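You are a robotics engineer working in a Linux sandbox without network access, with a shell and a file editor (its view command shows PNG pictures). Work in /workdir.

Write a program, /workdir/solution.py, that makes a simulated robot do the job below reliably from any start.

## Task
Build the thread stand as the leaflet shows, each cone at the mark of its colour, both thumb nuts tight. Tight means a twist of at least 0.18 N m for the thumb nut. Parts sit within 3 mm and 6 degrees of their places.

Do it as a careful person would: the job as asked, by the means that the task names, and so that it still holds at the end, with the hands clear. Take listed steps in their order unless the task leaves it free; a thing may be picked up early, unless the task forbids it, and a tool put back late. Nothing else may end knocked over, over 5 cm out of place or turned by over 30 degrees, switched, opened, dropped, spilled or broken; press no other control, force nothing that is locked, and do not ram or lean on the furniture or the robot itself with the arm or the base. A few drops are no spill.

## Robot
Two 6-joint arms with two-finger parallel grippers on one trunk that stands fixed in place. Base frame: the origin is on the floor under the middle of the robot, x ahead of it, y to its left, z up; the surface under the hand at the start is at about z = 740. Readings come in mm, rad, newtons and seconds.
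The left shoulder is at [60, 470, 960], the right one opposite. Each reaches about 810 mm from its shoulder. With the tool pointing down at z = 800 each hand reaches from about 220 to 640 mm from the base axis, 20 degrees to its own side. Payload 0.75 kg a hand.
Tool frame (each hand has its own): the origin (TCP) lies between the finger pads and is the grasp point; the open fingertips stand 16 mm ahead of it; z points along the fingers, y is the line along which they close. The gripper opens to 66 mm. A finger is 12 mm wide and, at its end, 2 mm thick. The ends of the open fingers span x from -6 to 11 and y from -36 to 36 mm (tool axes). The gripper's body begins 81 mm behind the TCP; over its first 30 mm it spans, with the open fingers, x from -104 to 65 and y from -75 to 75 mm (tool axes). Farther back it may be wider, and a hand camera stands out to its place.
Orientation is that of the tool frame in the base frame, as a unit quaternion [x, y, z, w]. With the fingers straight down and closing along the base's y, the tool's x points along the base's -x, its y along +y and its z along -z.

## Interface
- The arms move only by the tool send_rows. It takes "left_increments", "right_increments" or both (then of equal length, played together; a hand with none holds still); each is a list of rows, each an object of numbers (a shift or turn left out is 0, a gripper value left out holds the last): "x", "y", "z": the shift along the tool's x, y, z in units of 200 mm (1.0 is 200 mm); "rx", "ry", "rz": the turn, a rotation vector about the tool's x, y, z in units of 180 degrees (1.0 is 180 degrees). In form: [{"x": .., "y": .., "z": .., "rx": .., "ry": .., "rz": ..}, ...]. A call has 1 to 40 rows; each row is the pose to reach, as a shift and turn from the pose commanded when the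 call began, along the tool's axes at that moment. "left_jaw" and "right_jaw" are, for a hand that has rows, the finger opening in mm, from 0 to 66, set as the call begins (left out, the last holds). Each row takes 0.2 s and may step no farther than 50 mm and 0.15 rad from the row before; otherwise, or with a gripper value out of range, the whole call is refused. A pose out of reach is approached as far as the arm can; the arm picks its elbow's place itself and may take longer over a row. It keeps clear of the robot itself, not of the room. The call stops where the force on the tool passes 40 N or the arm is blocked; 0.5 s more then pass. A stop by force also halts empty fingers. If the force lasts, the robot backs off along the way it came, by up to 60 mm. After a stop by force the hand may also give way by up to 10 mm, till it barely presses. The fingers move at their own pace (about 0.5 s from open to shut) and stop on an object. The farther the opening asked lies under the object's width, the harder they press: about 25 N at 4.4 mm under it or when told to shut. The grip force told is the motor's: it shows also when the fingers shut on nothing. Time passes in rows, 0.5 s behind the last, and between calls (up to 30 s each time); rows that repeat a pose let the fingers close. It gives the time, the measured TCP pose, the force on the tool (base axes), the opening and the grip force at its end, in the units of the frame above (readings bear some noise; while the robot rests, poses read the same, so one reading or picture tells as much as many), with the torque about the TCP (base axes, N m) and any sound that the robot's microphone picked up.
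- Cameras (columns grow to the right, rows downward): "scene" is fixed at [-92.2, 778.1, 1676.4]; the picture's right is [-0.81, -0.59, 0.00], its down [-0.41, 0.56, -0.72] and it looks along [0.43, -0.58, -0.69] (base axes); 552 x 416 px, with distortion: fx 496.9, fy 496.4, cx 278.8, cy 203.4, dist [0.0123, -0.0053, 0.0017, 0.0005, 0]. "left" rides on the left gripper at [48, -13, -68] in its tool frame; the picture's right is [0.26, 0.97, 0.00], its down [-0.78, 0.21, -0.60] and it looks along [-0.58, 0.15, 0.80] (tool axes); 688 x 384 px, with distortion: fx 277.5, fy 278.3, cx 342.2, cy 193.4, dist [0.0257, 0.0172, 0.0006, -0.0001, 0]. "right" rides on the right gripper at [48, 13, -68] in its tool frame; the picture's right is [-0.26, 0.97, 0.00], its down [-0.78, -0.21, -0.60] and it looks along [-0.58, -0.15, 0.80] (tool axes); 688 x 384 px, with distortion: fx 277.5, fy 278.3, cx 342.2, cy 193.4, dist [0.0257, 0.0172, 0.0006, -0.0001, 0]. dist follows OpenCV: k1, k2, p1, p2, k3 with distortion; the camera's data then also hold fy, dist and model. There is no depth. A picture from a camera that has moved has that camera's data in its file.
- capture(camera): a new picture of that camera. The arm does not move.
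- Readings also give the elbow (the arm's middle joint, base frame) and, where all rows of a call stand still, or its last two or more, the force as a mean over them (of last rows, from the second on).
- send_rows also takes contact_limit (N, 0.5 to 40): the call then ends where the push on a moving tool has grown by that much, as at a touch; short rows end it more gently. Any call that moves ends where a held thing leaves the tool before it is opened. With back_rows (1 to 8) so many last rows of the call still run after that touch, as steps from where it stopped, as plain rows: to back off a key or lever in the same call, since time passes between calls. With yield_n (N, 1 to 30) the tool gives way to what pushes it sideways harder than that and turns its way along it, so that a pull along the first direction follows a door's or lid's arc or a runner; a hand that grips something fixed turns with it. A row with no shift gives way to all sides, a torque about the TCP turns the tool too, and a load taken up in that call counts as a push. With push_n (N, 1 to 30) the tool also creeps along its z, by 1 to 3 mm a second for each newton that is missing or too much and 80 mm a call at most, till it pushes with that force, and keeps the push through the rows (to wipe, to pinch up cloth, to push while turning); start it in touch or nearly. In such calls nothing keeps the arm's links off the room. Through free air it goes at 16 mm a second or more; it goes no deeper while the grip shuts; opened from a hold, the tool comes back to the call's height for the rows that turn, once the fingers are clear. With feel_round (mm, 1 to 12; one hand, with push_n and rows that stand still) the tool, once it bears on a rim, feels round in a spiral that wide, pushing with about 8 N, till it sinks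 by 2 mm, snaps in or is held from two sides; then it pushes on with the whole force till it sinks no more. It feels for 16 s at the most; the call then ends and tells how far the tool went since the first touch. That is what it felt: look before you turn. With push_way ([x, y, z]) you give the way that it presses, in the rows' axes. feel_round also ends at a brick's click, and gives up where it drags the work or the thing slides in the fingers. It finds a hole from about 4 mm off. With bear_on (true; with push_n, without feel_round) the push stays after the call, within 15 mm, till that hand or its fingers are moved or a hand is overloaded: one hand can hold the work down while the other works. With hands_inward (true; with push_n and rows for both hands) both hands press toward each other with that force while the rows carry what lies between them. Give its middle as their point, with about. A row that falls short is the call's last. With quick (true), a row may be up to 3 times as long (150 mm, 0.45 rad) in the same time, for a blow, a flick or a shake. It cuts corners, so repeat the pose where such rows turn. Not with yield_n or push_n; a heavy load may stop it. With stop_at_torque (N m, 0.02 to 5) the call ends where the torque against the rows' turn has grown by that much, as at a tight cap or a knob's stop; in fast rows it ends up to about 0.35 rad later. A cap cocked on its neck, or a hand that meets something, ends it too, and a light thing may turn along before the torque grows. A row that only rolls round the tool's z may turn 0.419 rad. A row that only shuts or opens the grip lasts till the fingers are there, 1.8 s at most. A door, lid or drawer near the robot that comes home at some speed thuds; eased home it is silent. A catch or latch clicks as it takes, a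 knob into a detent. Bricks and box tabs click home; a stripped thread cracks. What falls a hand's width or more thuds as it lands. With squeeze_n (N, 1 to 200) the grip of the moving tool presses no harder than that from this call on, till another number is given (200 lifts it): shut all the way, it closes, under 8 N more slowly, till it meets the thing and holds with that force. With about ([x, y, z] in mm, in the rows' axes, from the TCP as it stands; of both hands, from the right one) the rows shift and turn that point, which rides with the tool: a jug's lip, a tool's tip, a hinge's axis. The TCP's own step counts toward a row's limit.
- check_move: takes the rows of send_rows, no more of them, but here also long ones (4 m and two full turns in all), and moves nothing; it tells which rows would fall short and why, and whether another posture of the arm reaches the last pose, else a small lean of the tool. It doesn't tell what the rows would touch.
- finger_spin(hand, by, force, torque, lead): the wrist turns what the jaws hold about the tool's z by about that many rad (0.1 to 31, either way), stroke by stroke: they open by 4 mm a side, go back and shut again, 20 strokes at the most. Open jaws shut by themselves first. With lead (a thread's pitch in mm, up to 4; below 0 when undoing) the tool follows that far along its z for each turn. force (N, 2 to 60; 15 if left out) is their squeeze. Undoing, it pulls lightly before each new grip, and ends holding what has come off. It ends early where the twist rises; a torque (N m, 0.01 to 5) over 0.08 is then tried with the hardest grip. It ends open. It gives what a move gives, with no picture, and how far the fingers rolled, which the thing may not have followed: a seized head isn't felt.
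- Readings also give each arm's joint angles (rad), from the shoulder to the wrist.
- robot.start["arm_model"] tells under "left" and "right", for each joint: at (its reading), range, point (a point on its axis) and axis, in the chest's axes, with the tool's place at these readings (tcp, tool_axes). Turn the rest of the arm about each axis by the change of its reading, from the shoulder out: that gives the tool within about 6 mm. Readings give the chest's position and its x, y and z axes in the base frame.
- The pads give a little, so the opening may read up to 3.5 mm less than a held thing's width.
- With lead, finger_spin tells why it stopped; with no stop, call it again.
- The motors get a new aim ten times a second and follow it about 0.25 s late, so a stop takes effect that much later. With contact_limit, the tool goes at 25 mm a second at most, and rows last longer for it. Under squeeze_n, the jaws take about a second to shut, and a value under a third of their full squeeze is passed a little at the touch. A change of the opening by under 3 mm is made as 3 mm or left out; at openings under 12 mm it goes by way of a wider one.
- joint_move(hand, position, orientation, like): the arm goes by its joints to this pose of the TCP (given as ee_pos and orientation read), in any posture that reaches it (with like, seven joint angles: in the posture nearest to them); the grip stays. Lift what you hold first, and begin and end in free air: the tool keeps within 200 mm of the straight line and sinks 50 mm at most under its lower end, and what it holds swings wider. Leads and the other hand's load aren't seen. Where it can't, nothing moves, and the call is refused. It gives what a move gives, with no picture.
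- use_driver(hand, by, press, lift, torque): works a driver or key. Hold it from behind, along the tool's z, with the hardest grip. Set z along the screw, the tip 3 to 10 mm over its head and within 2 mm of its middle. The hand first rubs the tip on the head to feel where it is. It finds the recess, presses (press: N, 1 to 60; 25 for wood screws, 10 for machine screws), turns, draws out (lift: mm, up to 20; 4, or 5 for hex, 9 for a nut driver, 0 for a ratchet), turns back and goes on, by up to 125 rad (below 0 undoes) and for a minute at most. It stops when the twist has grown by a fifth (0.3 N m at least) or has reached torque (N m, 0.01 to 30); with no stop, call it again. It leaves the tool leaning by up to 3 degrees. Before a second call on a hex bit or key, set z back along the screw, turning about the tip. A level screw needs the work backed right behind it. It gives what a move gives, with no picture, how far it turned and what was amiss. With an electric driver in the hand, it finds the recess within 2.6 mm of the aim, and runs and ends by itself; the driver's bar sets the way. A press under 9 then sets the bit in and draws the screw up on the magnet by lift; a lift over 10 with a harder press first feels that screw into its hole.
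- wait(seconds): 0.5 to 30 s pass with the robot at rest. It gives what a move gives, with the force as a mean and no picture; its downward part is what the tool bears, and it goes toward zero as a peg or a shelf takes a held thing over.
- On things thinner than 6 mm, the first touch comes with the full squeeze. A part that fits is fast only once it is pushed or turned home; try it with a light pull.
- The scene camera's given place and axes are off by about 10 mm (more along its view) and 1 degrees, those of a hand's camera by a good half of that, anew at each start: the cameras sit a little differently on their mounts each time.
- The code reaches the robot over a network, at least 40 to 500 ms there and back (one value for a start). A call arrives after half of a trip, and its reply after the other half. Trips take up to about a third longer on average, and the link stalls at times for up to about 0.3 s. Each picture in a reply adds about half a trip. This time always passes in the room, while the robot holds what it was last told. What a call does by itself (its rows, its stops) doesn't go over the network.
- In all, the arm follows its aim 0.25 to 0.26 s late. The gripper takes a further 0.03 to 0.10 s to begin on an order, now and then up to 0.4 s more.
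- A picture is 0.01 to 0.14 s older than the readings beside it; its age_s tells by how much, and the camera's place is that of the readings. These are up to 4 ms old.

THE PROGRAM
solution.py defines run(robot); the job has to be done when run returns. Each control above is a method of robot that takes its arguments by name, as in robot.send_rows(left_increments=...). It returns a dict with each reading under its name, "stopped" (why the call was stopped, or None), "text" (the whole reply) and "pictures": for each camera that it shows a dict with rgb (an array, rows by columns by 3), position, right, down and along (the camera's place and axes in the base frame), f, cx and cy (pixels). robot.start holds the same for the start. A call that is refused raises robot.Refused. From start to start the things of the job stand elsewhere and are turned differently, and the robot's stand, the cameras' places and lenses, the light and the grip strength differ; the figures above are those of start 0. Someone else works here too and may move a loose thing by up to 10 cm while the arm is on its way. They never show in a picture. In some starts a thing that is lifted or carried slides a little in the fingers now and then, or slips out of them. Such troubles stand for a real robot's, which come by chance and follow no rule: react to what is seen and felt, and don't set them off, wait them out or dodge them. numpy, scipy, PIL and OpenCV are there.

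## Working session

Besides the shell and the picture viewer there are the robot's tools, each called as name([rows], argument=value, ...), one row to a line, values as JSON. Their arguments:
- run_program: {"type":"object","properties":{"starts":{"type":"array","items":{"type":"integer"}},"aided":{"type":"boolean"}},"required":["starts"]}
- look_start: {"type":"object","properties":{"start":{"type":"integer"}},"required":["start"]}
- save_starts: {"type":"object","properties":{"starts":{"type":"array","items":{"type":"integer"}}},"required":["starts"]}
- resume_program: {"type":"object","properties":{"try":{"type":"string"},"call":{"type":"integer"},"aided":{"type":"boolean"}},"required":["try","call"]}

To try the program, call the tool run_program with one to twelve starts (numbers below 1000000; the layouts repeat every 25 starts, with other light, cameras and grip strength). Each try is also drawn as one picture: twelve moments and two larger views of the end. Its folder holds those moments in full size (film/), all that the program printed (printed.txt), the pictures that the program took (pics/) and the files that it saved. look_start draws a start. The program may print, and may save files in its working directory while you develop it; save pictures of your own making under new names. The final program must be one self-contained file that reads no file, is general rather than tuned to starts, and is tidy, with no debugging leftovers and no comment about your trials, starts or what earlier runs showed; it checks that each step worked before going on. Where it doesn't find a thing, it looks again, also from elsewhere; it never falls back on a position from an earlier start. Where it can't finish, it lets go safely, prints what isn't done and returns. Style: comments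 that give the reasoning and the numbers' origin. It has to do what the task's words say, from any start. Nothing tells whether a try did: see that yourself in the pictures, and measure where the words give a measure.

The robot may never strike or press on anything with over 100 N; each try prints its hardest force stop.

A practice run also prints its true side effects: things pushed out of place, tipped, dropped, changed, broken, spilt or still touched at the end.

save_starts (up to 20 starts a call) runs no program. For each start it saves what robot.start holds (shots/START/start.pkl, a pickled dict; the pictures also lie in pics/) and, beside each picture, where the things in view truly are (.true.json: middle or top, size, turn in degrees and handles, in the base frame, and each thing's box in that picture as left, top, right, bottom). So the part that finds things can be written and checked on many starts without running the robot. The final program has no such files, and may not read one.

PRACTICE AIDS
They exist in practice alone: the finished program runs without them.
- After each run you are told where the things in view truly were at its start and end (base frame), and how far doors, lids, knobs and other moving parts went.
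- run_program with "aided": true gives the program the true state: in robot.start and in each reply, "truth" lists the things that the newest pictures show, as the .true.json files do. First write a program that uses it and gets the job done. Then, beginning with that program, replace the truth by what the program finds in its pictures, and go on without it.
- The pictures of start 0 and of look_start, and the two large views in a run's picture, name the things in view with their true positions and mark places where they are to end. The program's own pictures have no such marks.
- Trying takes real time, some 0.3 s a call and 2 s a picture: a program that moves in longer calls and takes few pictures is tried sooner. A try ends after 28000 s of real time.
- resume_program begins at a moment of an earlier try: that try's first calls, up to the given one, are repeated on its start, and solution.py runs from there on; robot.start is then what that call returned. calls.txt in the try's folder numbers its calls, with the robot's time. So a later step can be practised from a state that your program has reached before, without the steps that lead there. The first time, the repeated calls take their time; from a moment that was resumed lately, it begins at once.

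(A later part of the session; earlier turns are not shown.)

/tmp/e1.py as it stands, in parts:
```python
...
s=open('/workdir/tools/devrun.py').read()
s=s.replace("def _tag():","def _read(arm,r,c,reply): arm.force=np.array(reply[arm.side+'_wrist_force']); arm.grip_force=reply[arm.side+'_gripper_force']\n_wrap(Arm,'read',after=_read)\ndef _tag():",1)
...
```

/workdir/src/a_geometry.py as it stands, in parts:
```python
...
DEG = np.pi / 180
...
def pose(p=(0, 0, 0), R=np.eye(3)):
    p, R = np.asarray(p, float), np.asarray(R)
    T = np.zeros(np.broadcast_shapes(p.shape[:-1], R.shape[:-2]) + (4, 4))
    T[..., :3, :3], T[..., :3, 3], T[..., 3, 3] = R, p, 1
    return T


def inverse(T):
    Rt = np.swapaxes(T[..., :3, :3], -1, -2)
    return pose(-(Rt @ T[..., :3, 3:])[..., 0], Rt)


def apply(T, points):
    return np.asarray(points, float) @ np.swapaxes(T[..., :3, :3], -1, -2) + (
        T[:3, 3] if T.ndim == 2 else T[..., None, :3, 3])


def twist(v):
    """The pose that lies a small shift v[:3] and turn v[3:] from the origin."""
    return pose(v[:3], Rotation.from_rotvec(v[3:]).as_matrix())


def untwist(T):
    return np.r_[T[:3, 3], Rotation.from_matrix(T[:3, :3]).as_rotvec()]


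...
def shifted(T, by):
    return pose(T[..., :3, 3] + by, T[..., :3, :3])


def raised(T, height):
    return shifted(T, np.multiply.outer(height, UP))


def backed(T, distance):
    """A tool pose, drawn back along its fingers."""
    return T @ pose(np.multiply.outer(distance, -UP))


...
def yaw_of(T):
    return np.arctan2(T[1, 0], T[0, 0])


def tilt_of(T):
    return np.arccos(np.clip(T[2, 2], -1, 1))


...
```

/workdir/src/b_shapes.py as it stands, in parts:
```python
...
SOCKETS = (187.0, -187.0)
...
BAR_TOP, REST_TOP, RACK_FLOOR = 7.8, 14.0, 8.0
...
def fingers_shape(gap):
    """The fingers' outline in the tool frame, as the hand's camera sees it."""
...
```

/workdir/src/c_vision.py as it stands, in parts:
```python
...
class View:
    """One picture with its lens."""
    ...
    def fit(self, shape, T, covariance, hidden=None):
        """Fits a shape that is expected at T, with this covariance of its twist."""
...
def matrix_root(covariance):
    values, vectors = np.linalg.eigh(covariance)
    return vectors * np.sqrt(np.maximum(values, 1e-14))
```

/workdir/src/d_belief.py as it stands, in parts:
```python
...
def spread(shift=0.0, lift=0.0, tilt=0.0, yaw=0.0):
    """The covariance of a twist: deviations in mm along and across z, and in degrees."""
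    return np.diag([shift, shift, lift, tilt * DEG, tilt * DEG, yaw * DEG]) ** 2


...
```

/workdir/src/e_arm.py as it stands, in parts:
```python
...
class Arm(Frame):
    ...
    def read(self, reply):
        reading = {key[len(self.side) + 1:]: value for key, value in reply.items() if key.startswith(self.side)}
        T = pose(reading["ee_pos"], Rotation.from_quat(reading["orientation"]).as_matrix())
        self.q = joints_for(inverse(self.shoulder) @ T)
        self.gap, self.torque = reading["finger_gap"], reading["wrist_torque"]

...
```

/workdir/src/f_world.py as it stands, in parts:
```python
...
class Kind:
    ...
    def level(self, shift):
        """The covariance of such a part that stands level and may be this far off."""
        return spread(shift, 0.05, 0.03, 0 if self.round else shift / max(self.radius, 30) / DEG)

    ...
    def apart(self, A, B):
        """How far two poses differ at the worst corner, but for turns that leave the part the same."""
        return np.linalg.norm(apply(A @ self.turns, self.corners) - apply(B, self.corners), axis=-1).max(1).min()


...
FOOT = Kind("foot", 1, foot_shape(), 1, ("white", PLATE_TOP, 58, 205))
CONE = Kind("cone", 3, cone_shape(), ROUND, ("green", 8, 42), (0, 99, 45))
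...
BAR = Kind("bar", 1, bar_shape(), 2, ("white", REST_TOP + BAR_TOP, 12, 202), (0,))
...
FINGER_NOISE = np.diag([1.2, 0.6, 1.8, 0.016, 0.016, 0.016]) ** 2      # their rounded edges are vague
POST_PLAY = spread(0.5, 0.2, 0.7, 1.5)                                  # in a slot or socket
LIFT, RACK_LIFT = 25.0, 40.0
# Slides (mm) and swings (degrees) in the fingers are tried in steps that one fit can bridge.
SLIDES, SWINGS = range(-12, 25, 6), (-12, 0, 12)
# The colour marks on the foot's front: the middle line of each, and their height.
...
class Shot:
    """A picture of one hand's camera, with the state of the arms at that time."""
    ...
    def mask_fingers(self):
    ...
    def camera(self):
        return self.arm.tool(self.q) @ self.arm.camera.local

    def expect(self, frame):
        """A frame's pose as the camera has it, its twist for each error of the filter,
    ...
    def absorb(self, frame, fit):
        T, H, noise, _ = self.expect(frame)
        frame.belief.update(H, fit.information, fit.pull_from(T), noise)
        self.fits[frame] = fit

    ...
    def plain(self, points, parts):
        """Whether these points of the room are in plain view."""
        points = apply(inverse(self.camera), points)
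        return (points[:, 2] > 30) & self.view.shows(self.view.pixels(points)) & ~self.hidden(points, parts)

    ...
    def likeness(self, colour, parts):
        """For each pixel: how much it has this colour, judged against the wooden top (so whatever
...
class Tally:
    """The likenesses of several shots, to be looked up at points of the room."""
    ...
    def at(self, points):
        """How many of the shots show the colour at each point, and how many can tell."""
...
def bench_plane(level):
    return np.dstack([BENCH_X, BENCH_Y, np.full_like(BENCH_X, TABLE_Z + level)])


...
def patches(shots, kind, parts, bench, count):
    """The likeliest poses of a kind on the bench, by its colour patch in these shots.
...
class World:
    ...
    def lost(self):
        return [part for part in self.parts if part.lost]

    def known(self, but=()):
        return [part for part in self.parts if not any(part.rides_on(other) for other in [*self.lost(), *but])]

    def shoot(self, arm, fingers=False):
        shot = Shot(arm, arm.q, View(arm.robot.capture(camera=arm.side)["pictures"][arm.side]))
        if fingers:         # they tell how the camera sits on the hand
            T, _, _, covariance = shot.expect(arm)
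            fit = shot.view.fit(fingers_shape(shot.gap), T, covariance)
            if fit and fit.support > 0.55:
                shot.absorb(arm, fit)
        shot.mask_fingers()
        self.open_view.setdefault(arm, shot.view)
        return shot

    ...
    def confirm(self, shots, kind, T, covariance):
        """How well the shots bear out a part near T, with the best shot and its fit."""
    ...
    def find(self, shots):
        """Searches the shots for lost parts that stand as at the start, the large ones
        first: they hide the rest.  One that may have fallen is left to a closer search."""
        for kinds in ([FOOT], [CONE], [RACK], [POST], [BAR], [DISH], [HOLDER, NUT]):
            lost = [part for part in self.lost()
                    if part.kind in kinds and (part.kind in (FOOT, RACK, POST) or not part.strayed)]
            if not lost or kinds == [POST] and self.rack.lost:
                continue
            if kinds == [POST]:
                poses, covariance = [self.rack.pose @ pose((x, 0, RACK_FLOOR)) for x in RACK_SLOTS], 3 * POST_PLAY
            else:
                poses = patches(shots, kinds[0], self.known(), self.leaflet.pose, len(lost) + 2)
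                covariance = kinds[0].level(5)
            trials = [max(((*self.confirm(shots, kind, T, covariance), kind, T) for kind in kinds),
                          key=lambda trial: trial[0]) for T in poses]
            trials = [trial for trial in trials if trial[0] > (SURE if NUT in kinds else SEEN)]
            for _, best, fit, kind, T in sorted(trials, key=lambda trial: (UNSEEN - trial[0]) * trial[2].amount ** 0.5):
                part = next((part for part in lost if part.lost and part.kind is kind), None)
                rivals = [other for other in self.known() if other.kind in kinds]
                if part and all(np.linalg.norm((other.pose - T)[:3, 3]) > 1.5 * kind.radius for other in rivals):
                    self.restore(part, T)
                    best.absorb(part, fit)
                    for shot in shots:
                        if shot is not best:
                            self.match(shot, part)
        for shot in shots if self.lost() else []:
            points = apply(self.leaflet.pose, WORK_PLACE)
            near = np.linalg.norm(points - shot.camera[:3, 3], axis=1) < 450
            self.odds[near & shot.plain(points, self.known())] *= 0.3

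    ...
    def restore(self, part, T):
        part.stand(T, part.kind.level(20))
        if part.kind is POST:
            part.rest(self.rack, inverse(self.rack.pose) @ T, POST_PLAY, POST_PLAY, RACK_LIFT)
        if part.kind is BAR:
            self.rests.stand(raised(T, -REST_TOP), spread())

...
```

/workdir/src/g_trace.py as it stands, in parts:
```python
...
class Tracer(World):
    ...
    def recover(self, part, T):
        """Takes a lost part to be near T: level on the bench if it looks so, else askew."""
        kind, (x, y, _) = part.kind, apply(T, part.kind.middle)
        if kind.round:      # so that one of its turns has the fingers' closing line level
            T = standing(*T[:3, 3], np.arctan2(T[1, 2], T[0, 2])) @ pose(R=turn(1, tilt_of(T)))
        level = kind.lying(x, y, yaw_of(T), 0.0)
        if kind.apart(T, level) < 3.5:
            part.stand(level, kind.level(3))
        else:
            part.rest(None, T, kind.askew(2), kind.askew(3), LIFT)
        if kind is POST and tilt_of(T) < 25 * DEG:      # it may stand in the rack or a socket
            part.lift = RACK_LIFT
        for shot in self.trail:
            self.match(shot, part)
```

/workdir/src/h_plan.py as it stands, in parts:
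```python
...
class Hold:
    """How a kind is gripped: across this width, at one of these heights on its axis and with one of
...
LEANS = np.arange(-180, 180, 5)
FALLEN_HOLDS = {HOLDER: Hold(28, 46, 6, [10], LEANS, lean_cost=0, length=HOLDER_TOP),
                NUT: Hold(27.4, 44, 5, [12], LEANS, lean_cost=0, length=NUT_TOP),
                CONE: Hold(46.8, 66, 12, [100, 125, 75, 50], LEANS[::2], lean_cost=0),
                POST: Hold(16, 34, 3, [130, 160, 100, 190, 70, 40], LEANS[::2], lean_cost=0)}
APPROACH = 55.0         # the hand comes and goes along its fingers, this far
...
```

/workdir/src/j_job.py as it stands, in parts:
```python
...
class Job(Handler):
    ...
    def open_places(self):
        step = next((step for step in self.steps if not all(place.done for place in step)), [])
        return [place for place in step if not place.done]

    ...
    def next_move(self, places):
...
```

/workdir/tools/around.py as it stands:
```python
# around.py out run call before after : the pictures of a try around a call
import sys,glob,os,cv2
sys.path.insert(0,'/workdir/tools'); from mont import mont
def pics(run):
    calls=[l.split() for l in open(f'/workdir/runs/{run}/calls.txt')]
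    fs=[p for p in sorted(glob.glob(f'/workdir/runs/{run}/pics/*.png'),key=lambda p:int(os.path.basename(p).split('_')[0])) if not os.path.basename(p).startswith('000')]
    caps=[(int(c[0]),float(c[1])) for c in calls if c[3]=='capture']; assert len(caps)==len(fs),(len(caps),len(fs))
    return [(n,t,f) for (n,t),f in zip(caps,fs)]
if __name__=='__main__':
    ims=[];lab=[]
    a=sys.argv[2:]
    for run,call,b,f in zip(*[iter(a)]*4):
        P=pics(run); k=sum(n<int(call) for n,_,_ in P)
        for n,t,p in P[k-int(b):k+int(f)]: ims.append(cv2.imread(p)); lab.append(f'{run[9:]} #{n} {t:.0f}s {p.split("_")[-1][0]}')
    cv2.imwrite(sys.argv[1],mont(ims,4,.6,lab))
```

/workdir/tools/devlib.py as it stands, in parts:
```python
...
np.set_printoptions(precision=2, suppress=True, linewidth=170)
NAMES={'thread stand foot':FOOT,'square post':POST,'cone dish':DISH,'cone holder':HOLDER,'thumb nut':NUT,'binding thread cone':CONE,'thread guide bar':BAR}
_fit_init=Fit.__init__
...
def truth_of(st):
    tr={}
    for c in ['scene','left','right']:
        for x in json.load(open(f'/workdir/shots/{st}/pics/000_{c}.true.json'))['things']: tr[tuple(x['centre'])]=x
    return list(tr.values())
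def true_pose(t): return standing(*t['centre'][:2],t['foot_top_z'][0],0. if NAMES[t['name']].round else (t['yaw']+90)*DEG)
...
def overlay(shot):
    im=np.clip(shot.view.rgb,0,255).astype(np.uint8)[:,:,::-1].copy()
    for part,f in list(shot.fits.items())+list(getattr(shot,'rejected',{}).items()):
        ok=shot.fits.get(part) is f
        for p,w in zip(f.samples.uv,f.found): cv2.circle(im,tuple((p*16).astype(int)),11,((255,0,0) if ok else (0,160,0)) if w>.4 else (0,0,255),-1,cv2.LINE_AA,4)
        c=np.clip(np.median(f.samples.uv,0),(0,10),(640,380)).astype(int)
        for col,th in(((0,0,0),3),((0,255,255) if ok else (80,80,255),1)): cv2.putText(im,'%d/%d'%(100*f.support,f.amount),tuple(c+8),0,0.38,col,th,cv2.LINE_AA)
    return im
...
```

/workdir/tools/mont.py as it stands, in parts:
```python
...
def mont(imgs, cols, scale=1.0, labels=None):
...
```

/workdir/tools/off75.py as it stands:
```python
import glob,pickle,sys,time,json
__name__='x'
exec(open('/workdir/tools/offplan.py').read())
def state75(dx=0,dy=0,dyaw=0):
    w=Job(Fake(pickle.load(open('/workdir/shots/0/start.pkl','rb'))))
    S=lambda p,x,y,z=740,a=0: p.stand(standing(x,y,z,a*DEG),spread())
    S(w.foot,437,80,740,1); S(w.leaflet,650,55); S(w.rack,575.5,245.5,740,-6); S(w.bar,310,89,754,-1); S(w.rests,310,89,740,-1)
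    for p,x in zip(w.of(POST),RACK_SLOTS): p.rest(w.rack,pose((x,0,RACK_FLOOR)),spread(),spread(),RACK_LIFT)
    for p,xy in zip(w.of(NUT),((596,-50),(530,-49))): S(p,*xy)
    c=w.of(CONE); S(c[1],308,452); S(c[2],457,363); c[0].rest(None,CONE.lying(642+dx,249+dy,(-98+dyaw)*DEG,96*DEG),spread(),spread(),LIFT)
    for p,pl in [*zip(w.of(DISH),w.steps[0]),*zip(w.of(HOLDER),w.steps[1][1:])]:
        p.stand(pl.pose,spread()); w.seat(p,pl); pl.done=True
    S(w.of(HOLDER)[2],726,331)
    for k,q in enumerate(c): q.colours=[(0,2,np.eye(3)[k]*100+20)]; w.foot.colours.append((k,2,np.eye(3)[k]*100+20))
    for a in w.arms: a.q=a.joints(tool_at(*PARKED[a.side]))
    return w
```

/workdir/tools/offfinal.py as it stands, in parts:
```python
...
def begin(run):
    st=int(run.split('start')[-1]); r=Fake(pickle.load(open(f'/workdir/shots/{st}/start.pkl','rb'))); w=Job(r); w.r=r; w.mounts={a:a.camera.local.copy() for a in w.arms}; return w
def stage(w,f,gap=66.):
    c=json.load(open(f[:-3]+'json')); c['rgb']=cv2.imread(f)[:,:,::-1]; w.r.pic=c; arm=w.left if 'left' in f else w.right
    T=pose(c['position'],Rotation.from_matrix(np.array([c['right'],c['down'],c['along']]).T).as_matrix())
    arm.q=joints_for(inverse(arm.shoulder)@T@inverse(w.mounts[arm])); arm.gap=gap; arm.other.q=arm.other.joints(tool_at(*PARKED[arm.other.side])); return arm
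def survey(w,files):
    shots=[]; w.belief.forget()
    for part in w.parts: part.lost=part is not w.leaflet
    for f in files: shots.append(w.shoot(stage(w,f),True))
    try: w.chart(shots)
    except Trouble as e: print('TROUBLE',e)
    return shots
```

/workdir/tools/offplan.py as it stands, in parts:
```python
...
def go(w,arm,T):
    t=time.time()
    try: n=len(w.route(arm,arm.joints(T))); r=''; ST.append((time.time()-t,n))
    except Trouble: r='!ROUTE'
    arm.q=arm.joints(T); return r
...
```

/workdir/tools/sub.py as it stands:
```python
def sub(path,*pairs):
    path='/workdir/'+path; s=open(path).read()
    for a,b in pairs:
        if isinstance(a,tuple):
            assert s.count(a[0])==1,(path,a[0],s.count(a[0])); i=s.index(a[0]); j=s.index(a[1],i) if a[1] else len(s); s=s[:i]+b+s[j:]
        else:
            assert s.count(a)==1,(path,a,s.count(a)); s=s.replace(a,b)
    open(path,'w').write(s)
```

View /workdir/v/a.png

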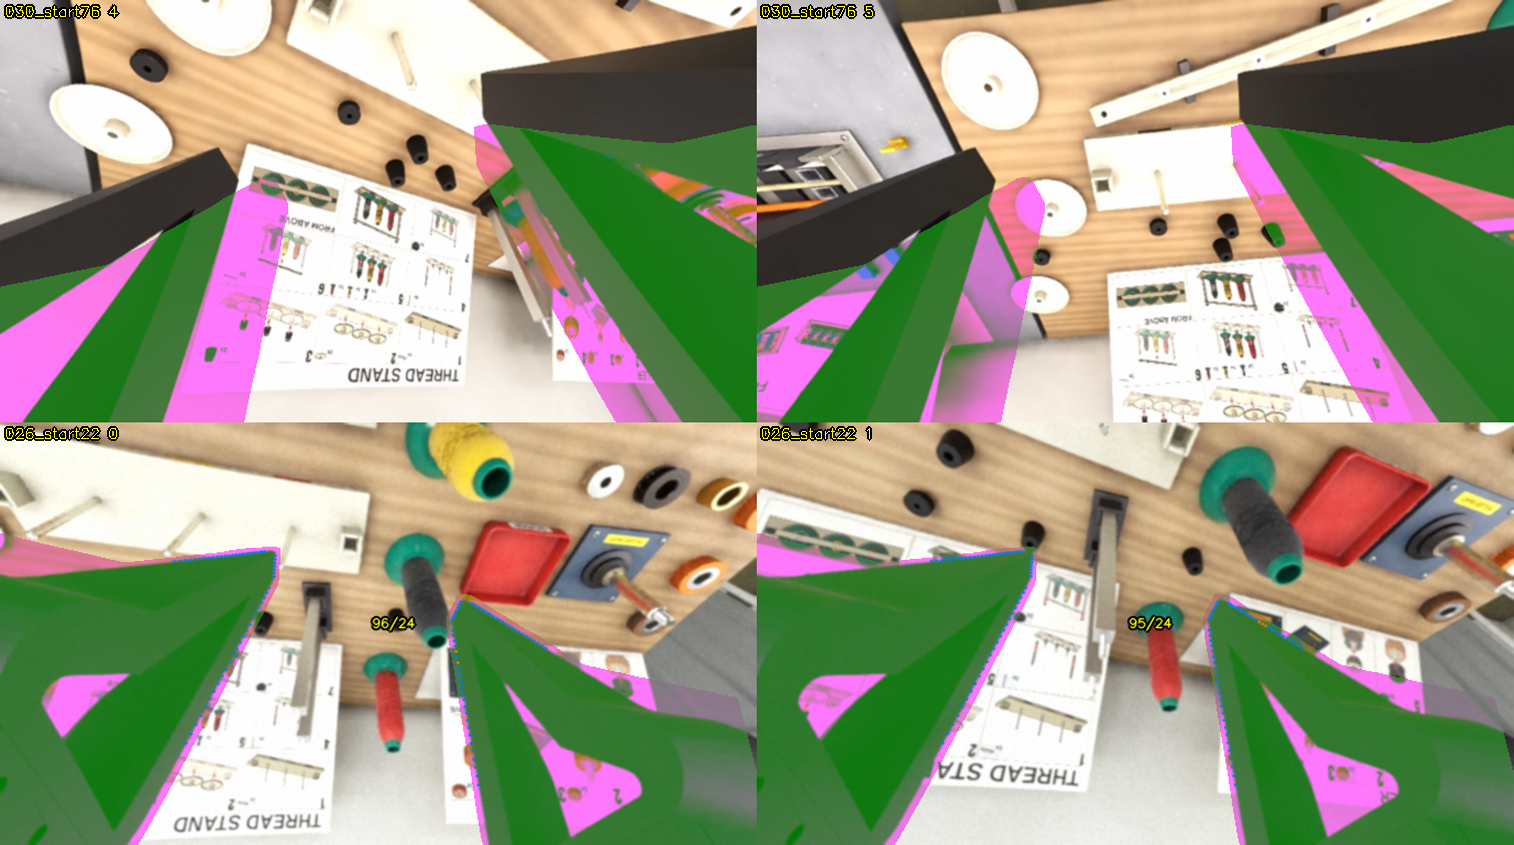

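```bash
cd /workdir && sed -n 1,75p src/e_arm.py; cat src/d_belief.py; grep -n "def spread" -A8 src/a_geometry.py; cat > /tmp/mount.py <<'E'
exec(open('/workdir/tools/offfinal.py').read())
R=[]
for d in sorted(glob.glob('/workdir/shots/*'),key=lambda d:int(d.split('/')[-1])):
    st=int(d.split('/')[-1])
    for side in('left','right'):
        w=begin(f'x_start{st}'); a=getattr(w,side); v=View(w.r.start['pictures'][side]); s=Shot(a,a.q,v)
        T,_,_,C=s.expect(a); shape=fingers_shape(a.gap); f0=v.fit(shape,T,C); rnd=np.random.default_rng(0); root=matrix_root(C)
        fits=[v.fit(shape,T@twist(root@rnd.standard_normal(6)*1.6),C) for _ in range(25)]
        ok=[f for f in fits if f and f.support>.7]
        f=max([f for f in fits+[f0] if f],key=lambda f:f.merit)
        s.absorb(a,f); e=(untwist(inverse(w.mounts[a])@a.camera.local)/[1,1,1,DEG,DEG,DEG]); R.append(e)
        print(st,side,'first',f0 and round(f0.support,2),'best',round(f.support,2),round(f.amount),'good',len(ok),e.round(1),flush=True) if not f0 or f0.support<.85 or np.abs(e).max()>11 else 0
print(np.std(R,0),np.mean(R,0),np.abs(R).max(0))
E
OMP_NUM_THREADS=1 python /tmp/mount.py
```

```text
# ----------------------------------------------------------------------------
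# One arm: where its tool truly is, and how to get it to a pose.
# ----------------------------------------------------------------------------

class Trouble(Exception):
    """A step did not work; the job may try it again."""


# The true tool follows the readings to 0.3 mm once the shoulder's place, the
# joints' zeros and the camera's mount are known.  Their spreads follow the task's
# figures: some millimetres and 2 to 6 degrees, and a good half of 10 mm and 1 degree.
SHOULDER_SPREAD = spread(6, 3, 0.4)
ZERO_SPREAD = np.diag([0.015, 0.010, 0.012, 0.035, 0.035, 0.030]) ** 2
MOUNT_SPREAD = spread(3.5, 6.5, 0.6, 0.8)
READING_NOISE = spread(0.2, 0.2, 0.06, 0.06)

# A joint rests off its command by its sag, give or take its friction (rad).  Both grow with
# the lever at which the arm's weight acts on it (mm); the figures are fitted to free moves.
SAG = np.array([0, 6.8, 3.5, 15, 15, 0]) * 1e-5
FRICTION = np.array([3, 10, 6, 4, 4, 4]) * 1e-3
LOAD_FRICTION = np.array([0, 2.8, 0, 0, 0, 0]) * 1e-5

FULL_GAP, FOREARM_RADIUS = 66.0, 35.0
HELD_UP = 15.0  # a free move ends within 8 mm of its goal
TAP = 9.0       # the arm gives by about 2 N a mm, so a tap that meets a rim presses with under 20 N


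class Arm(Frame):
    """The tool's frame.  Its six errors in the filter are the joints' zeros."""

    def __init__(self, robot, side, belief):
        self.robot, self.side = robot, side
        self.shoulder = pose(np.add(robot.start["chest position"], robot.start["arm_model"][side]["point"][1]))
        super().__init__(belief, Frame(belief, None, self.shoulder, SHOULDER_SPREAD), None, ZERO_SPREAD)
        self.zeros, self.other = np.zeros(6), None
        self.read(robot.start)
        picture = robot.start["pictures"][side]
        axes = Rotation.from_matrix(np.array([picture[axis] for axis in ("right", "down", "along")]).T)
        mount = inverse(self.shoulder @ forward(self.q)) @ pose(picture["position"], axes.as_matrix())
        self.camera = Frame(belief, self, mount, MOUNT_SPREAD)
        self.aim, self.aim_known = self.q, False    # the commanded joint angles
        self.sag, self.friction = 0, FRICTION       # what this arm's own moves make of those figures
        self.pressed = False                        # whether the last move may have ended against something
        self.bumped = False                         # whether it has met something where all should be free
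        self.load, self.held_gap = None, 0.0        # the part in the fingers, and their gap on it
        self.pinch = np.zeros(3)                    # where between the pads it is held
        self.opening, self.way_out = FULL_GAP, None     # after a setback: how far to open, where to take the TCP

    def correct(self, step):
        self.zeros = self.zeros + step

    def locate(self, q=None):
        q = (self.q if q is None else q) + self.zeros
        shoulder, J = self.parent.locate()
        J = adjoint(inverse(forward(q))) @ J
        J[:, self.block] += jacobian(q)
        return shoulder @ forward(q), J

    @property
    def pose(self):
        return self.tool(self.q)

    def tool(self, q):
        """The true tool poses at these joint readings."""
        return self.parent.pose @ forward(q + self.zeros)

    def joints(self, T):
        """The joint readings at which the tool truly is at these poses."""
        return joints_for(inverse(self.parent.pose) @ T) - self.zeros

    def spheres(self, q, gap, loaded=False):
        """Centres (..., n, 3) and radii of the spheres that fill the arm, and its load too."""
        elbow, wrist, tool = link_poses(q + self.zeros)
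        hand = hand_spheres(gap)
        if loaded and self.load:
# ----------------------------------------------------------------------------
# What is known of all poses: one extended Kalman filter.
# ----------------------------------------------------------------------------

def spread(shift=0.0, lift=0.0, tilt=0.0, yaw=0.0):
    """The covariance of a twist: deviations in mm along and across z, and in degrees."""
    return np.diag([shift, shift, lift, tilt * DEG, tilt * DEG, yaw * DEG]) ** 2


class Belief:
    """The joint covariance of the errors of all frames.  The arms' calibration is
    part of it, so every picture of a known part also improves that."""

    def __init__(self):
        self.frames = []
        self.covariance = np.zeros((0, 0))

    def enrol(self, frame):
        self.frames.append(frame)
        self.covariance = np.pad(self.covariance, (0, 6))
        return slice(len(self.covariance) - 6, len(self.covariance))

    def forget(self):
        """Keeps the poses, but is again as unsure of each as when it was set."""
        for frame in self.frames:
            frame.put(frame.parent, frame.local, frame.prior)

    def update(self, H, information, pull, noise):
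        """Takes in normal equations for the twist H @ errors + noise."""
        reach = self.covariance @ H.T
        gain = reach @ np.linalg.inv(np.eye(6) + information @ (H @ reach + noise))
        step = gain @ pull
        self.covariance -= gain @ information @ reach.T
        self.covariance = (self.covariance + self.covariance.T) / 2
        for frame in self.frames:
            frame.correct(step[frame.block])


class Frame:
    """A pose relative to a parent frame (None: the room), with its error in the filter."""

    def __init__(self, belief, parent, local, covariance):
        self.belief, self.block = belief, belief.enrol(self)
        self.put(parent, local, covariance)

    def put(self, parent, local, covariance):
        """Sets the frame anew and forgets what was known of it."""
        self.parent, self.local, self.prior = parent, local, covariance
        self.belief.covariance[self.block] = self.belief.covariance[:, self.block] = 0
        self.loosen(covariance)

    def loosen(self, covariance):
        self.belief.covariance[self.block, self.block] += covariance

    def correct(self, step):
        self.local = self.local @ twist(step)

    def rename(self, T):
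        """Makes the pose T of this frame the frame itself, keeping what is known of it."""
        carry, covariance = adjoint(inverse(T)), self.belief.covariance
        covariance[self.block] = carry @ covariance[self.block]
        covariance[:, self.block] = covariance[:, self.block] @ carry.T
        self.local = self.local @ T

    def locate(self, parent=None):
        """The pose in the room, and its twist for each error of the filter."""
        if parent is None:
            parent = self.parent.locate() if self.parent else (np.eye(4), np.zeros((6, len(self.belief.covariance))))
        J = adjoint(inverse(self.local)) @ parent[1]
        J[:, self.block] += np.eye(6)
        return parent[0] @ self.local, J

    @property
    def pose(self):
        return self.parent.pose @ self.local if self.parent else self.local

    def rides_on(self, other):
        return self is other or self.parent is not None and self.parent.rides_on(other)
3 right first 0.71 best 0.96 24 good 2 [-2.5 -3.4 10.2  0.1 -0.   0. ]
4 right first 0.99 best 0.99 25 good 13 [ -5.9   3.2 -11.   -0.2  -0.2   0.1]
7 right first 0.73 best 0.9 25 good 6 [-4.2  4.   7.5 -0.2 -0.3 -0. ]
8 right first 0.69 best 0.82 25 good 3 [-2.7  1.  11.6 -0.  -0.1 -0.1]
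10 right first 0.67 best 0.77 25 good 3 [-2.4  6.2  7.1 -0.2 -0.1 -0.1]
13 left first 0.95 best 0.95 25 good 16 [ -0.3  -0.8 -13.3  -0.   -0.    0. ]
17 left first 0.97 best 0.97 25 good 15 [  0.2  -1.6 -11.4  -0.1  -0.1   0.1]
19 left first 0.69 best 0.69 25 good 0 [-6.3  4.4  4.4 -0.2 -0.3  0.3]
20 left first 0.41 best 0.9 25 good 8 [ -1.   -1.  -21.5   0.1   0.    0. ]
22 left first 0.99 best 0.99 25 good 14 [  3.4   2.6 -11.8  -0.2   0.3  -0.2]
66 right first 0.67 best 0.83 25 good 1 [10.1 -0.2  7.1  0.1  0.3 -0. ]
76 left first 0.98 best 0.98 24 good 3 [-0.6 -1.9 12.7  0.  -0.  -0.2]
76 right first 0.27 best 0.53 25 good 0 [ 5.4  6.4 18.5 -0.2  0.2  0.1]
[3.44 2.56 6.58 0.12 0.17 0.14] [-0.41  0.44  0.26 -0.01 -0.01  0.02] [10.09  6.38 21.53  0.31  0.34  0.5 ]
```

```bash
cd /workdir && cat > /tmp/mount.py <<'E'
exec(open('/workdir/tools/offfinal.py').read())
for st in map(int,sys.argv[1:]):
    run=os.path.basename(sorted(glob.glob(f'/workdir/runs/0[23][06]_start{st}'))[-1]); P=pics(run); w=begin(run); w2=begin(run)
    for arm0,ks in((0,range(4)),(1,range(4,8))):
        old=[];new=[]; t=time.time()
        for k in ks:
            a=stage(w,P[k][2]); s=w.shoot(a,True); f=s.fits.get(a); old.append(int(100*f.support) if f else 0)
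        e=(untwist(inverse(w.mounts[a])@a.camera.local))[:3]
        for k in ks:
            b=stage(w2,P[k][2]); s=Shot(b,b.q,View(w2.r.pic)); T,_,_,C=s.expect(b); shape=fingers_shape(66.)
            fits=[s.view.fit(shape,raised(T,d),C) for d in range(-24,25,6)]
            f=max(filter(None,fits),key=lambda f:f.merit); new.append((int(100*f.support),sum(g.support>f.support-.05 for g in fits if g)))
            if f.support>.55: s.absorb(b,f)
        e2=(untwist(inverse(w2.mounts[b])@b.camera.local))[:3]
        print(st,a.side[0],old,e.round(1),'|',[(x,int(n)) for x,n in new],e2.round(1),'%.1f'%(time.time()-t),flush=True)
E
export OMP_NUM_THREADS=1; python /tmp/mount.py 20 21 22 23 24 53 54 55 56 57 58 59 > /tmp/a.txt & python /tmp/mount.py 60 61 62 63 64 65 66 67 68 69 75 76 > /tmp/b.txt; wait; cat /tmp/a.txt /tmp/b.txt
```

```text
20 l [67, 55, 68, 58] [ -3.8  -3.5 -11.3] | [(81, 4), (95, 3), (98, 2), (98, 2)] [ -1.1  -0.6 -22.6] 0.4
20 r [97, 97, 87, 96] [-3.2  2.3  5.1] | [(97, 4), (97, 3), (87, 1), (96, 2)] [-3.2  2.3  5.1] 0.4
21 l [94, 97, 96, 97] [-0.4  2.  -4.2] | [(94, 6), (97, 3), (96, 3), (97, 2)] [-0.4  2.  -4.2] 0.4
21 r [95, 98, 97, 90] [0.6 2.  7.8] | [(95, 5), (98, 3), (97, 2), (90, 2)] [0.6 2.  7.8] 0.4
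22 l [96, 95, 97, 97] [  3.3   2.9 -12.7] | [(96, 5), (95, 3), (97, 2), (97, 2)] [  3.3   2.9 -12.7] 0.4
22 r [89, 96, 92, 99] [ 1.8  2.8 -2.2] | [(89, 6), (96, 3), (92, 2), (99, 1)] [ 1.8  2.8 -2.2] 0.5
23 l [94, 97, 98, 97] [-3.3 -0.2  6.2] | [(95, 4), (97, 3), (98, 3), (97, 1)] [-3.3 -0.2  6.2] 0.4
23 r [95, 98, 98, 97] [ 1.1  0.9 -7.7] | [(96, 6), (98, 3), (98, 3), (97, 2)] [ 1.1  0.9 -7.7] 0.4
24 l [95, 97, 98, 98] [-3.3 -0.5  6.5] | [(96, 5), (97, 3), (98, 1), (98, 1)] [-3.3 -0.5  6.5] 0.4
24 r [91, 90, 97, 90] [-0.9  0.6 -2.7] | [(91, 5), (90, 1), (97, 2), (90, 1)] [-0.9  0.6 -2.7] 0.4
53 l [93, 87, 98, 97] [ 5.   3.1 -7.4] | [(93, 4), (87, 2), (98, 3), (97, 2)] [ 5.   3.1 -7.4] 0.4
53 r [93, 94, 90, 87] [-0.8  7.2 -1.6] | [(93, 4), (94, 3), (90, 3), (87, 1)] [-0.8  7.2 -1.6] 0.4
54 l [95, 97, 98, 99] [ 3.3  1.5 -9.7] | [(95, 5), (97, 3), (98, 3), (99, 2)] [ 3.3  1.5 -9.7] 0.4
54 r [93, 95, 99, 98] [-4.7  3.   0.7] | [(93, 4), (95, 3), (99, 3), (98, 3)] [-4.7  3.   0.7] 0.4
55 l [83, 96, 94, 97] [-7.4 -3.3  1.1] | [(84, 4), (96, 3), (94, 1), (97, 1)] [-7.4 -3.3  1.1] 0.5
55 r [91, 98, 97, 99] [ 2.6 -2.3 -2.7] | [(91, 5), (98, 3), (97, 3), (99, 2)] [ 2.6 -2.3 -2.7] 0.4
56 l [92, 98, 89, 98] [-2.7  3.  -1.3] | [(92, 6), (98, 3), (89, 1), (98, 2)] [-2.7  3.  -1.3] 0.4
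56 r [95, 98, 98, 94] [ 3.4 -2.5 -7.6] | [(95, 5), (98, 3), (98, 3), (94, 1)] [ 3.4 -2.5 -7.6] 0.4
57 l [93, 97, 98, 99] [-5.4 -3.9  7.4] | [(93, 3), (97, 3), (98, 2), (99, 1)] [-5.4 -3.9  7.4] 0.4
57 r [97, 88, 96, 89] [-0.8 -2.3 -9.6] | [(98, 6), (88, 1), (96, 3), (89, 1)] [-0.8 -2.3 -9.6] 0.4
58 l [86, 98, 97, 90] [5.2 0.4 3.2] | [(86, 4), (98, 3), (97, 1), (90, 1)] [5.2 0.4 3.2] 0.4
58 r [89, 95, 96, 96] [ 4.1 -0.7  4.5] | [(89, 5), (95, 3), (96, 1), (96, 1)] [ 4.1 -0.7  4.5] 0.4
59 l [88, 94, 98, 98] [-5.8 -0.6  7.4] | [(88, 3), (93, 3), (98, 1), (98, 1)] [-5.8 -0.6  7.4] 0.4
59 r [91, 98, 96, 98] [-1.4  1.4 -0.9] | [(91, 5), (98, 3), (96, 3), (98, 1)] [-1.4  1.4 -0.9] 0.4
60 l [96, 90, 99, 96] [ 0.2  3.9 -4.7] | [(96, 6), (90, 3), (99, 3), (96, 1)] [ 0.2  3.9 -4.7] 0.5
60 r [96, 94, 99, 97] [-5.8 -5.2 -0.5] | [(96, 3), (95, 3), (98, 3), (97, 2)] [-5.8 -5.2 -0.5] 0.4
61 l [97, 93, 97, 99] [-6.5 -1.5  9.2] | [(97, 3), (93, 3), (97, 2), (99, 1)] [-6.5 -1.5  9.2] 0.4
61 r [95, 99, 98, 97] [-1.3 -3.3  2.2] | [(95, 5), (99, 3), (98, 2), (97, 1)] [-1.3 -3.2  2.2] 0.4
62 l [88, 96, 99, 99] [ 3.9 -1.1 -2.2] | [(88, 4), (96, 3), (99, 3), (99, 2)] [ 3.9 -1.1 -2.2] 0.4
62 r [94, 94, 98, 97] [ 1.3 -0.4 -8.5] | [(94, 6), (94, 3), (98, 2), (97, 1)] [ 1.3 -0.4 -8.5] 0.4
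63 l [89, 95, 96, 97] [-2.2  3.   2.1] | [(89, 5), (95, 3), (96, 3), (97, 2)] [-2.2  3.   2.1] 0.4
63 r [93, 98, 98, 96] [ 0.1  1.2 -6.1] | [(93, 6), (98, 3), (98, 3), (96, 1)] [ 0.1  1.2 -6.1] 0.4
64 l [94, 97, 96, 99] [ 5.7  3.2 -0.1] | [(95, 4), (97, 3), (96, 2), (99, 2)] [ 5.7  3.2 -0.1] 0.4
64 r [95, 97, 93, 92] [5.1 0.8 5.8] | [(95, 4), (97, 3), (93, 1), (92, 1)] [5.1 0.8 5.8] 0.4
65 l [94, 96, 98, 94] [ 1.1 -1.9 -0.3] | [(94, 5), (96, 3), (98, 3), (94, 1)] [ 1.1 -1.9 -0.3] 0.5
65 r [88, 97, 96, 98] [-1.1 -1.  -2.3] | [(88, 5), (97, 3), (96, 3), (98, 1)] [-1.1 -1.  -2.3] 0.4
66 l [90, 94, 98, 96] [-3.1  1.4  4. ] | [(90, 4), (94, 3), (98, 3), (96, 1)] [-3.1  1.4  4. ] 0.5
66 r [90, 96, 88, 97] [10.8 -0.3  7.6] | [(90, 2), (96, 3), (89, 1), (97, 1)] [10.8 -0.3  7.6] 0.5
67 l [85, 96, 92, 98] [ 6.   0.9 -1.4] | [(85, 3), (96, 3), (92, 3), (98, 2)] [ 6.   0.9 -1.4] 0.5
67 r [92, 96, 92, 91] [ 3.3  0.4 -4.5] | [(92, 5), (96, 3), (92, 1), (91, 1)] [ 3.3  0.4 -4.5] 0.5
68 l [91, 91, 98, 99] [-0.  -1.  -7.5] | [(92, 6), (91, 3), (98, 3), (99, 1)] [-0.  -1.  -7.5] 0.5
68 r [97, 96, 93, 88] [-2.7  1.5  3.7] | [(97, 5), (96, 3), (93, 3), (88, 2)] [-2.7  1.5  3.7] 0.5
69 l [99, 92, 97, 97] [-2.9 -4.9 -6.5] | [(99, 4), (92, 3), (97, 2), (97, 1)] [-2.9 -4.9 -6.5] 0.4
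69 r [94, 97, 95, 95] [ 3.2  2.2 -2. ] | [(94, 4), (97, 3), (95, 3), (95, 1)] [ 3.2  2.2 -2. ] 0.5
75 l [84, 96, 96, 99] [ 3.5 -4.3 -5.3] | [(84, 5), (96, 3), (96, 3), (99, 2)] [ 3.5 -4.3 -5.3] 0.4
75 r [96, 99, 97, 98] [ 2.   3.6 -3.3] | [(96, 5), (99, 3), (97, 3), (98, 2)] [ 2.   3.6 -3.3] 0.5
76 l [91, 97, 98, 97] [-0.6 -2.4 13.4] | [(91, 5), (97, 3), (98, 2), (97, 1)] [-0.6 -2.5 13.4] 0.5
76 r [0, 0, 0, 0] [0. 0. 0.] | [(94, 1), (96, 3), (98, 3), (90, 1)] [ 5.4  6.9 18.8] 0.4
```

```bash
cd /workdir && cat > /tmp/e.py <<'E'
exec(open('/workdir/tools/sub.py').read())
sub('src/f_world.py',
('''            fit = shot.view.fit(fingers_shape(shot.gap), T, covariance)
            if fit and fit.support > 0.55:
''','''            fits = [shot.view.fit(fingers_shape(shot.gap), shifted(T, shift), covariance) for shift in MOUNT_SHIFTS]
            fit = max(filter(None, fits), key=lambda fit: fit.support, default=None)
            if fit and fit.support > 0.75:      # a fit to the wrong edges of the fingers finds up to 0.7
'''),
('''POST_PLAY = spread(0.5''','''# So near the camera, one fit bridges only some millimetres of its mount's error: it starts from all of these.
MOUNT_SHIFTS = np.array(list(itertools.product((-6, 0, 6), (-5, 0, 5), range(-24, 25, 6))))
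POST_PLAY = spread(0.5'''),
('''                covariance = kinds[0].level(5)
''','''                covariance = kinds[0].level(5)
            if kinds == [BAR]:      # a piece of it looks the same at each eyelet, so both ends have to be in view
                poses = [T for T in poses
                         if sum(shot.plain(apply(T, BAR_ENDS), self.known()) for shot in shots).all()]
'''),
('''LIFT, RACK_LIFT = 25.0, 40.0
''','''LIFT, RACK_LIFT = 25.0, 40.0
BAR_ENDS = np.array([(0, y, BAR_TOP) for y in SOCKETS])
'''))
sub('src/g_trace.py',
('''        if kind.apart(T, level) < 3.5:
''','''        if kind is BAR and not part.strayed:        # it is still on its rests
            self.restore(part, raised(level, REST_TOP))
        elif kind.apart(T, level) < 3.5:
'''))
E
python /tmp/e.py; grep -n "def shifted" -A8 src/a_geometry.py
cat > /tmp/mount.py <<'E'
exec(open('/workdir/tools/offfinal.py').read())
for st in map(int,sys.argv[1:]):
    run=os.path.basename(sorted(glob.glob(f'/workdir/runs/0[23][06]_start{st}'))[-1]); P=pics(run); w=begin(run); t=time.time()
    sh=survey(w,[p[2] for p in P[:8]]); s=''
    for a in w.arms: s+=f" {[int(100*x.fits[a].support) if a in x.fits else 0 for x in sh if x.arm is a]} {untwist(inverse(w.mounts[a])@a.camera.local)[:3].round(1)}"
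    b=w.bar; tr=[true_pose(x) for x in truth_of(st) if x['name']=='thread guide bar'][0]
    print(st,s,'lost',[p.kind.name for p in w.lost()],'bar',(b.pose-tr)[:2,3].round(),'%.0fs'%(time.time()-t),flush=True)
E
export OMP_NUM_THREADS=1; python /tmp/mount.py 20 21 22 23 24 53 54 55 56 57 58 59 > /tmp/a.txt & python /tmp/mount.py 60 61 62 63 64 65 66 67 68 69 75 76 > /tmp/b.txt; wait; cat /tmp/a.txt /tmp/b.txt
```

```text
87:def shifted(T, by):
88-    return pose(T[..., :3, 3] + by, T[..., :3, :3])
89-
90-
91-def raised(T, height):
92-    return shifted(T, np.multiply.outer(height, UP))
93-
94-
95-def backed(T, distance):
20  [81, 95, 98, 98] [ -1.6  -0.6 -23.2] [97, 97, 88, 96] [-3.5  3.1  4.8] lost [] bar [-3. -5.] 24s
21  [94, 97, 96, 97] [-0.8  2.3 -4.4] [95, 98, 97, 90] [0.5 2.6 7.6] lost [] bar [-2.  2.] 24s
TROUBLE the left camera does not show the foot
22  [96, 95, 97, 98] [  3.3   2.9 -12.7] [89, 96, 92, 99] [ 1.8  2.8 -2.2] lost ['foot', 'cone', 'cone', 'cone', 'post rack', 'post', 'post', 'bar', 'bar rest', 'dish', 'dish', 'dish', 'holder', 'holder', 'holder', 'thumb nut', 'thumb nut'] bar [-292.  -24.] 10s
23  [95, 97, 99, 97] [-3.1  0.2  6.3] [96, 98, 98, 97] [ 0.7  1.4 -7.9] lost [] bar [ 2. -1.] 25s
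24  [96, 97, 98, 98] [-3.7 -1.2  7.4] [91, 90, 97, 90] [-0.6  0.5 -3.2] lost [] bar [ 3. -4.] 26s
53  [93, 87, 98, 97] [ 5.   3.4 -7.4] [93, 94, 90, 87] [-0.4  8.5 -2.2] lost [] bar [ 2. -2.] 25s
54  [95, 97, 98, 99] [  3.2   0.9 -10. ] [93, 95, 99, 98] [-5.   3.7  0.5] lost [] bar [-0.  3.] 25s
55  [84, 96, 94, 97] [-7.8 -3.3  1.3] [91, 98, 97, 99] [ 2.3 -2.3 -2.8] lost [] bar [ 2. -3.] 25s
56  [92, 98, 89, 98] [-2.8  3.1 -1.5] [95, 98, 98, 94] [ 3.5 -2.8 -7.7] lost [] bar [-5. -2.] 24s
57  [93, 97, 98, 99] [-5.4 -4.5  8.2] [98, 88, 96, 89] [ -1.1  -2.2 -10.1] lost [] bar [-4.  0.] 24s
58  [86, 98, 97, 90] [ 5.1 -0.1  3.5] [90, 96, 96, 96] [ 4.7 -0.7  4.4] lost [] bar [6. 4.] 24s
59  [89, 94, 98, 98] [-6.1 -1.2  7.5] [91, 97, 96, 98] [-1.3  1.8 -1.3] lost [] bar [-1. -4.] 23s
60  [96, 90, 99, 96] [-0.2  3.6 -4.6] [96, 95, 98, 97] [-5.9 -5.  -0.7] lost [] bar [-7.  0.] 24s
61  [97, 93, 97, 99] [-6.9 -2.   9.8] [95, 99, 98, 97] [-1.3 -3.4  2.1] lost [] bar [ 4. -6.] 25s
62  [88, 96, 99, 99] [ 4.  -1.6 -1.8] [96, 95, 98, 97] [ 2.2 -0.4 -8.7] lost [] bar [-5.  2.] 26s
63  [90, 95, 96, 97] [-2.2  3.4  2.2] [94, 98, 98, 96] [ 0.   1.4 -6.4] lost [] bar [ 2. -4.] 26s
64  [95, 97, 96, 99] [ 6.4  3.8 -0.8] [95, 97, 93, 92] [5.4 1.4 5.3] lost [] bar [-4. -1.] 26s
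65  [94, 96, 98, 94] [ 1.3 -2.6 -0.2] [88, 97, 96, 98] [-1.3 -1.1 -3. ] lost [] bar [-1. -2.] 25s
66  [90, 94, 98, 96] [-3.1  1.8  3.8] [94, 97, 89, 97] [11.7  0.   7.8] lost [] bar [-3. -0.] 25s
67  [86, 96, 92, 98] [ 6.2  0.4 -1.8] [92, 96, 92, 91] [ 3.6  0.8 -5.4] lost [] bar [-6.  5.] 24s
68  [93, 91, 98, 99] [-0.3 -0.8 -7.6] [97, 96, 93, 87] [-2.7  1.6  3.4] lost [] bar [ 6. -5.] 25s
69  [99, 92, 97, 97] [-3.1 -5.3 -6.7] [94, 97, 95, 95] [ 3.4  2.5 -3. ] lost [] bar [-3. -2.] 25s
75  [85, 96, 96, 99] [ 3.  -5.1 -5.2] [96, 99, 97, 98] [ 1.8  4.  -3.6] lost [] bar [ 3. -1.] 23s
76  [92, 97, 98, 97] [-0.6 -3.4 14.2] [94, 96, 98, 90] [ 5.3  7.9 18.2] lost [] bar [-1.  1.] 24s
```

```bash
cd /workdir && cat > /tmp/r22.py <<'E'
exec(open('/workdir/tools/offfinal.py').read())
P=pics('026_start22'); w=begin('026_start22')
sh=[w.shoot(stage(w,p[2]),True) for p in P[:8]]
tr=[true_pose(x) for x in truth_of(22) if x['name']=='thread stand foot'][0]; print(tr[:3,3],yaw_of(tr)/DEG)
ims=[]
for s in sh[:4]:
    s.mask_fingers()
    for T in patches([s],FOOT,[],w.leaflet.pose,3):
        c=w.confirm([s],FOOT,T,FOOT.level(5)); print(sh.index(s),T[:3,3].round(),round(yaw_of(T)/DEG,1),round(c[0],2),c[2] and round(c[2].amount))
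        if c[2] and w.foot not in s.fits: s.fits[w.foot]=c[2]
    total,views=Tally({s:s.likeness('white',[])}).at(bench_plane(14))
    ims.append(cv2.resize((np.dstack([total,total,np.minimum(views,1)*.5+total*.5])*255).astype(np.uint8)[::-1,::-1],(688,384)))
    ims.append(overlay(s))
cv2.imwrite('v/a.png',mont(ims,4,.6,['']*len(ims)))
E
OMP_NUM_THREADS=1 python /tmp/r22.py
```

```text
[427.  24. 740.] -1.0
0 [449.   8. 740.] 7.5 0.47 60
0 [ 467. -127.  740.] 7.5 0.3 51
0 [ 485. -232.  740.] 9.0 0.34 37
1 [794.  44. 740.] 10.5 0 None
1 [584. 575. 740.] -1.5 0.35 25
1 [818. 212. 740.] -42.0 0 None
2 [791. 509. 740.] 34.5 0.28 52
2 [827. 410. 740.] 24.0 0.22 43
2 [827. 608. 740.] -16.5 0.3 34
3 [791.  29. 740.] 7.5 0 None
3 [800. -76. 740.] 6.0 0 None
3 [776. 134. 740.] 9.0 0 None
```

View /workdir/v/a.png

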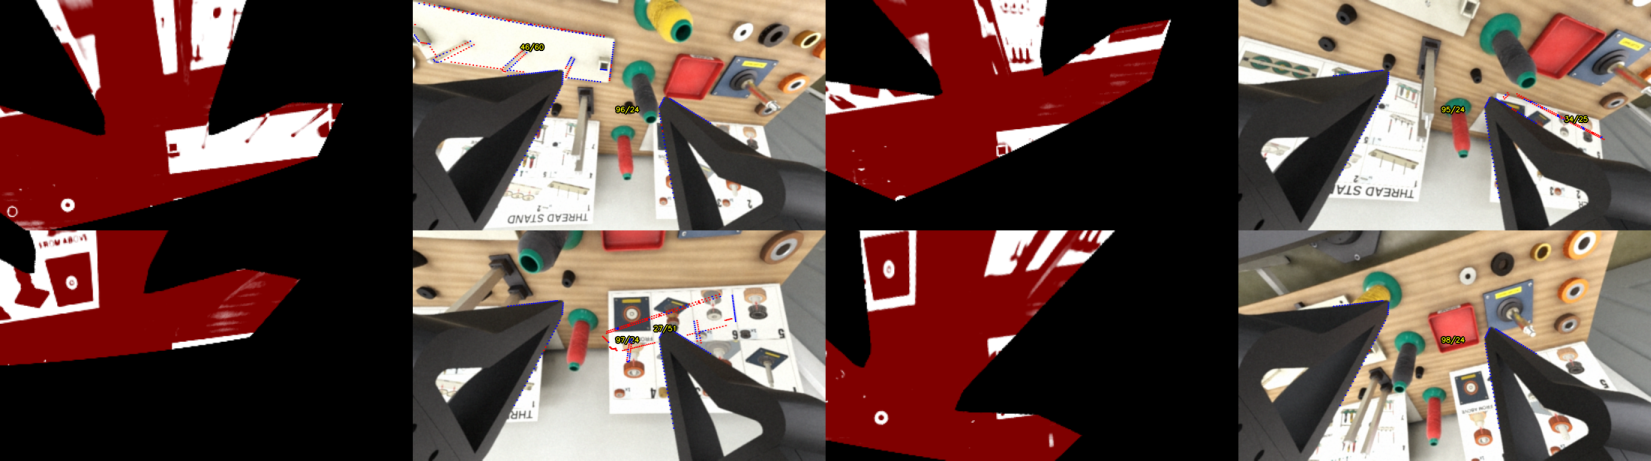

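```bash
cd /workdir && cat > /tmp/mc.py <<'E'
exec(open('/workdir/tools/off75.py').read())
opts={'now':([100,125,75,50],LEANS[::2]),'fine':([100,125,75,50],LEANS),'fine+':([100,125,140,75,55,40],LEANS)}
k=int(sys.argv[1]); rnd=np.random.default_rng(k)
for i in range(6):
    d=(0,0,0) if i==0 and k==0 else rnd.normal(0,1,3)*(5,12,4); s=str(np.round(d))
    for name,(hs,ls) in opts.items():
        FALLEN_HOLDS[CONE]=Hold(46.8,66,12,hs,ls,lean_cost=0); w=state75(*d); t=time.time(); r='none'
        for tries in range(3):
            f=w.next_move(w.open_places())
            if f:
                m,pl=f; r=f'{m.part.kind.name[:4]}>{pl.name[-6:]} tilt{tilt_of(m.goal)/DEG:.0f} h{apply(m.grip,m.hold.pinch)[2]:.0f} sc{m.score:.0f} try{tries}'; m.arm.gap=66; r+=go(w,m.arm,backed(m.part.pose@m.grip,APPROACH)); break
            w.setbacks+=1
        s+=f' | {name}: {r} {time.time()-t:.0f}s'
    print(s,flush=True)
E
export OMP_NUM_THREADS=1; timeout 560 python /tmp/mc.py 0 > /tmp/a.txt & timeout 560 python /tmp/mc.py 1 > /tmp/b.txt; wait; cat /tmp/a.txt /tmp/b.txt
```

```text
[0 0 0] | now: none 24s | fine: cone>e spot tilt100 h50 sc-21 try0 14s | fine+: cone>e spot tilt102 h40 sc-13 try0 19s
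[ 1. -2.  3.] | now: none 24s | fine: none 42s | fine+: cone>e spot tilt102 h40 sc-15 try0 21s
[ 1. -6.  1.] | now: none 23s | fine: none 40s | fine+: cone>e spot tilt101 h40 sc-18 try0 22s
[ 7. 11. -3.] | now: cone>e spot tilt101 h50 sc0 try0 7s | fine: cone>e spot tilt100 h50 sc-1 try0 15s | fine+: cone>e spot tilt101 h55 sc2 try0 21s
[-6. -7.  0.] | now: none 23s | fine: none 42s | fine+: cone>e spot tilt101 h40 sc-18 try0 21s
[-12.  -3.  -5.] | now: none 24s | fine: cone>e spot tilt100 h50 sc-21 try0 15s | fine+: cone>e spot tilt102 h40 sc-15 try0 22s
[ 2. 10.  1.] | now: cone>e spot tilt100 h50 sc-17 try0 8s | fine: cone>e spot tilt100 h50 sc1 try0 14s | fine+: cone>e spot tilt100 h40 sc-2 try0 21s
[-7. 11.  2.] | now: cone>e spot tilt100 h50 sc-16 try0 8s | fine: cone>e spot tilt100 h50 sc1 try0 13s | fine+: cone>e spot tilt101 h40 sc-11 try0 19s
[-3.  7.  1.] | now: none 24s | fine: cone>e spot tilt100 h50 sc-21 try0 15s | fine+: cone>e spot tilt101 h40 sc-11 try0 20s
[1. 0. 2.] | now: none 24s | fine: cone>e spot tilt100 h50 sc-21 try0 14s | fine+: cone>e spot tilt102 h40 sc-13 try0 20s
[-4. -2. -2.] | now: none 24s | fine: cone>e spot tilt100 h50 sc-21 try0 14s | fine+: cone>e spot tilt102 h40 sc-13 try0 21s
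[ 3.  0. -1.] | now: none 24s | fine: cone>e spot tilt100 h50 sc-21 try0 14s | fine+: cone>e spot tilt101 h40 sc-3 try0 20s
```

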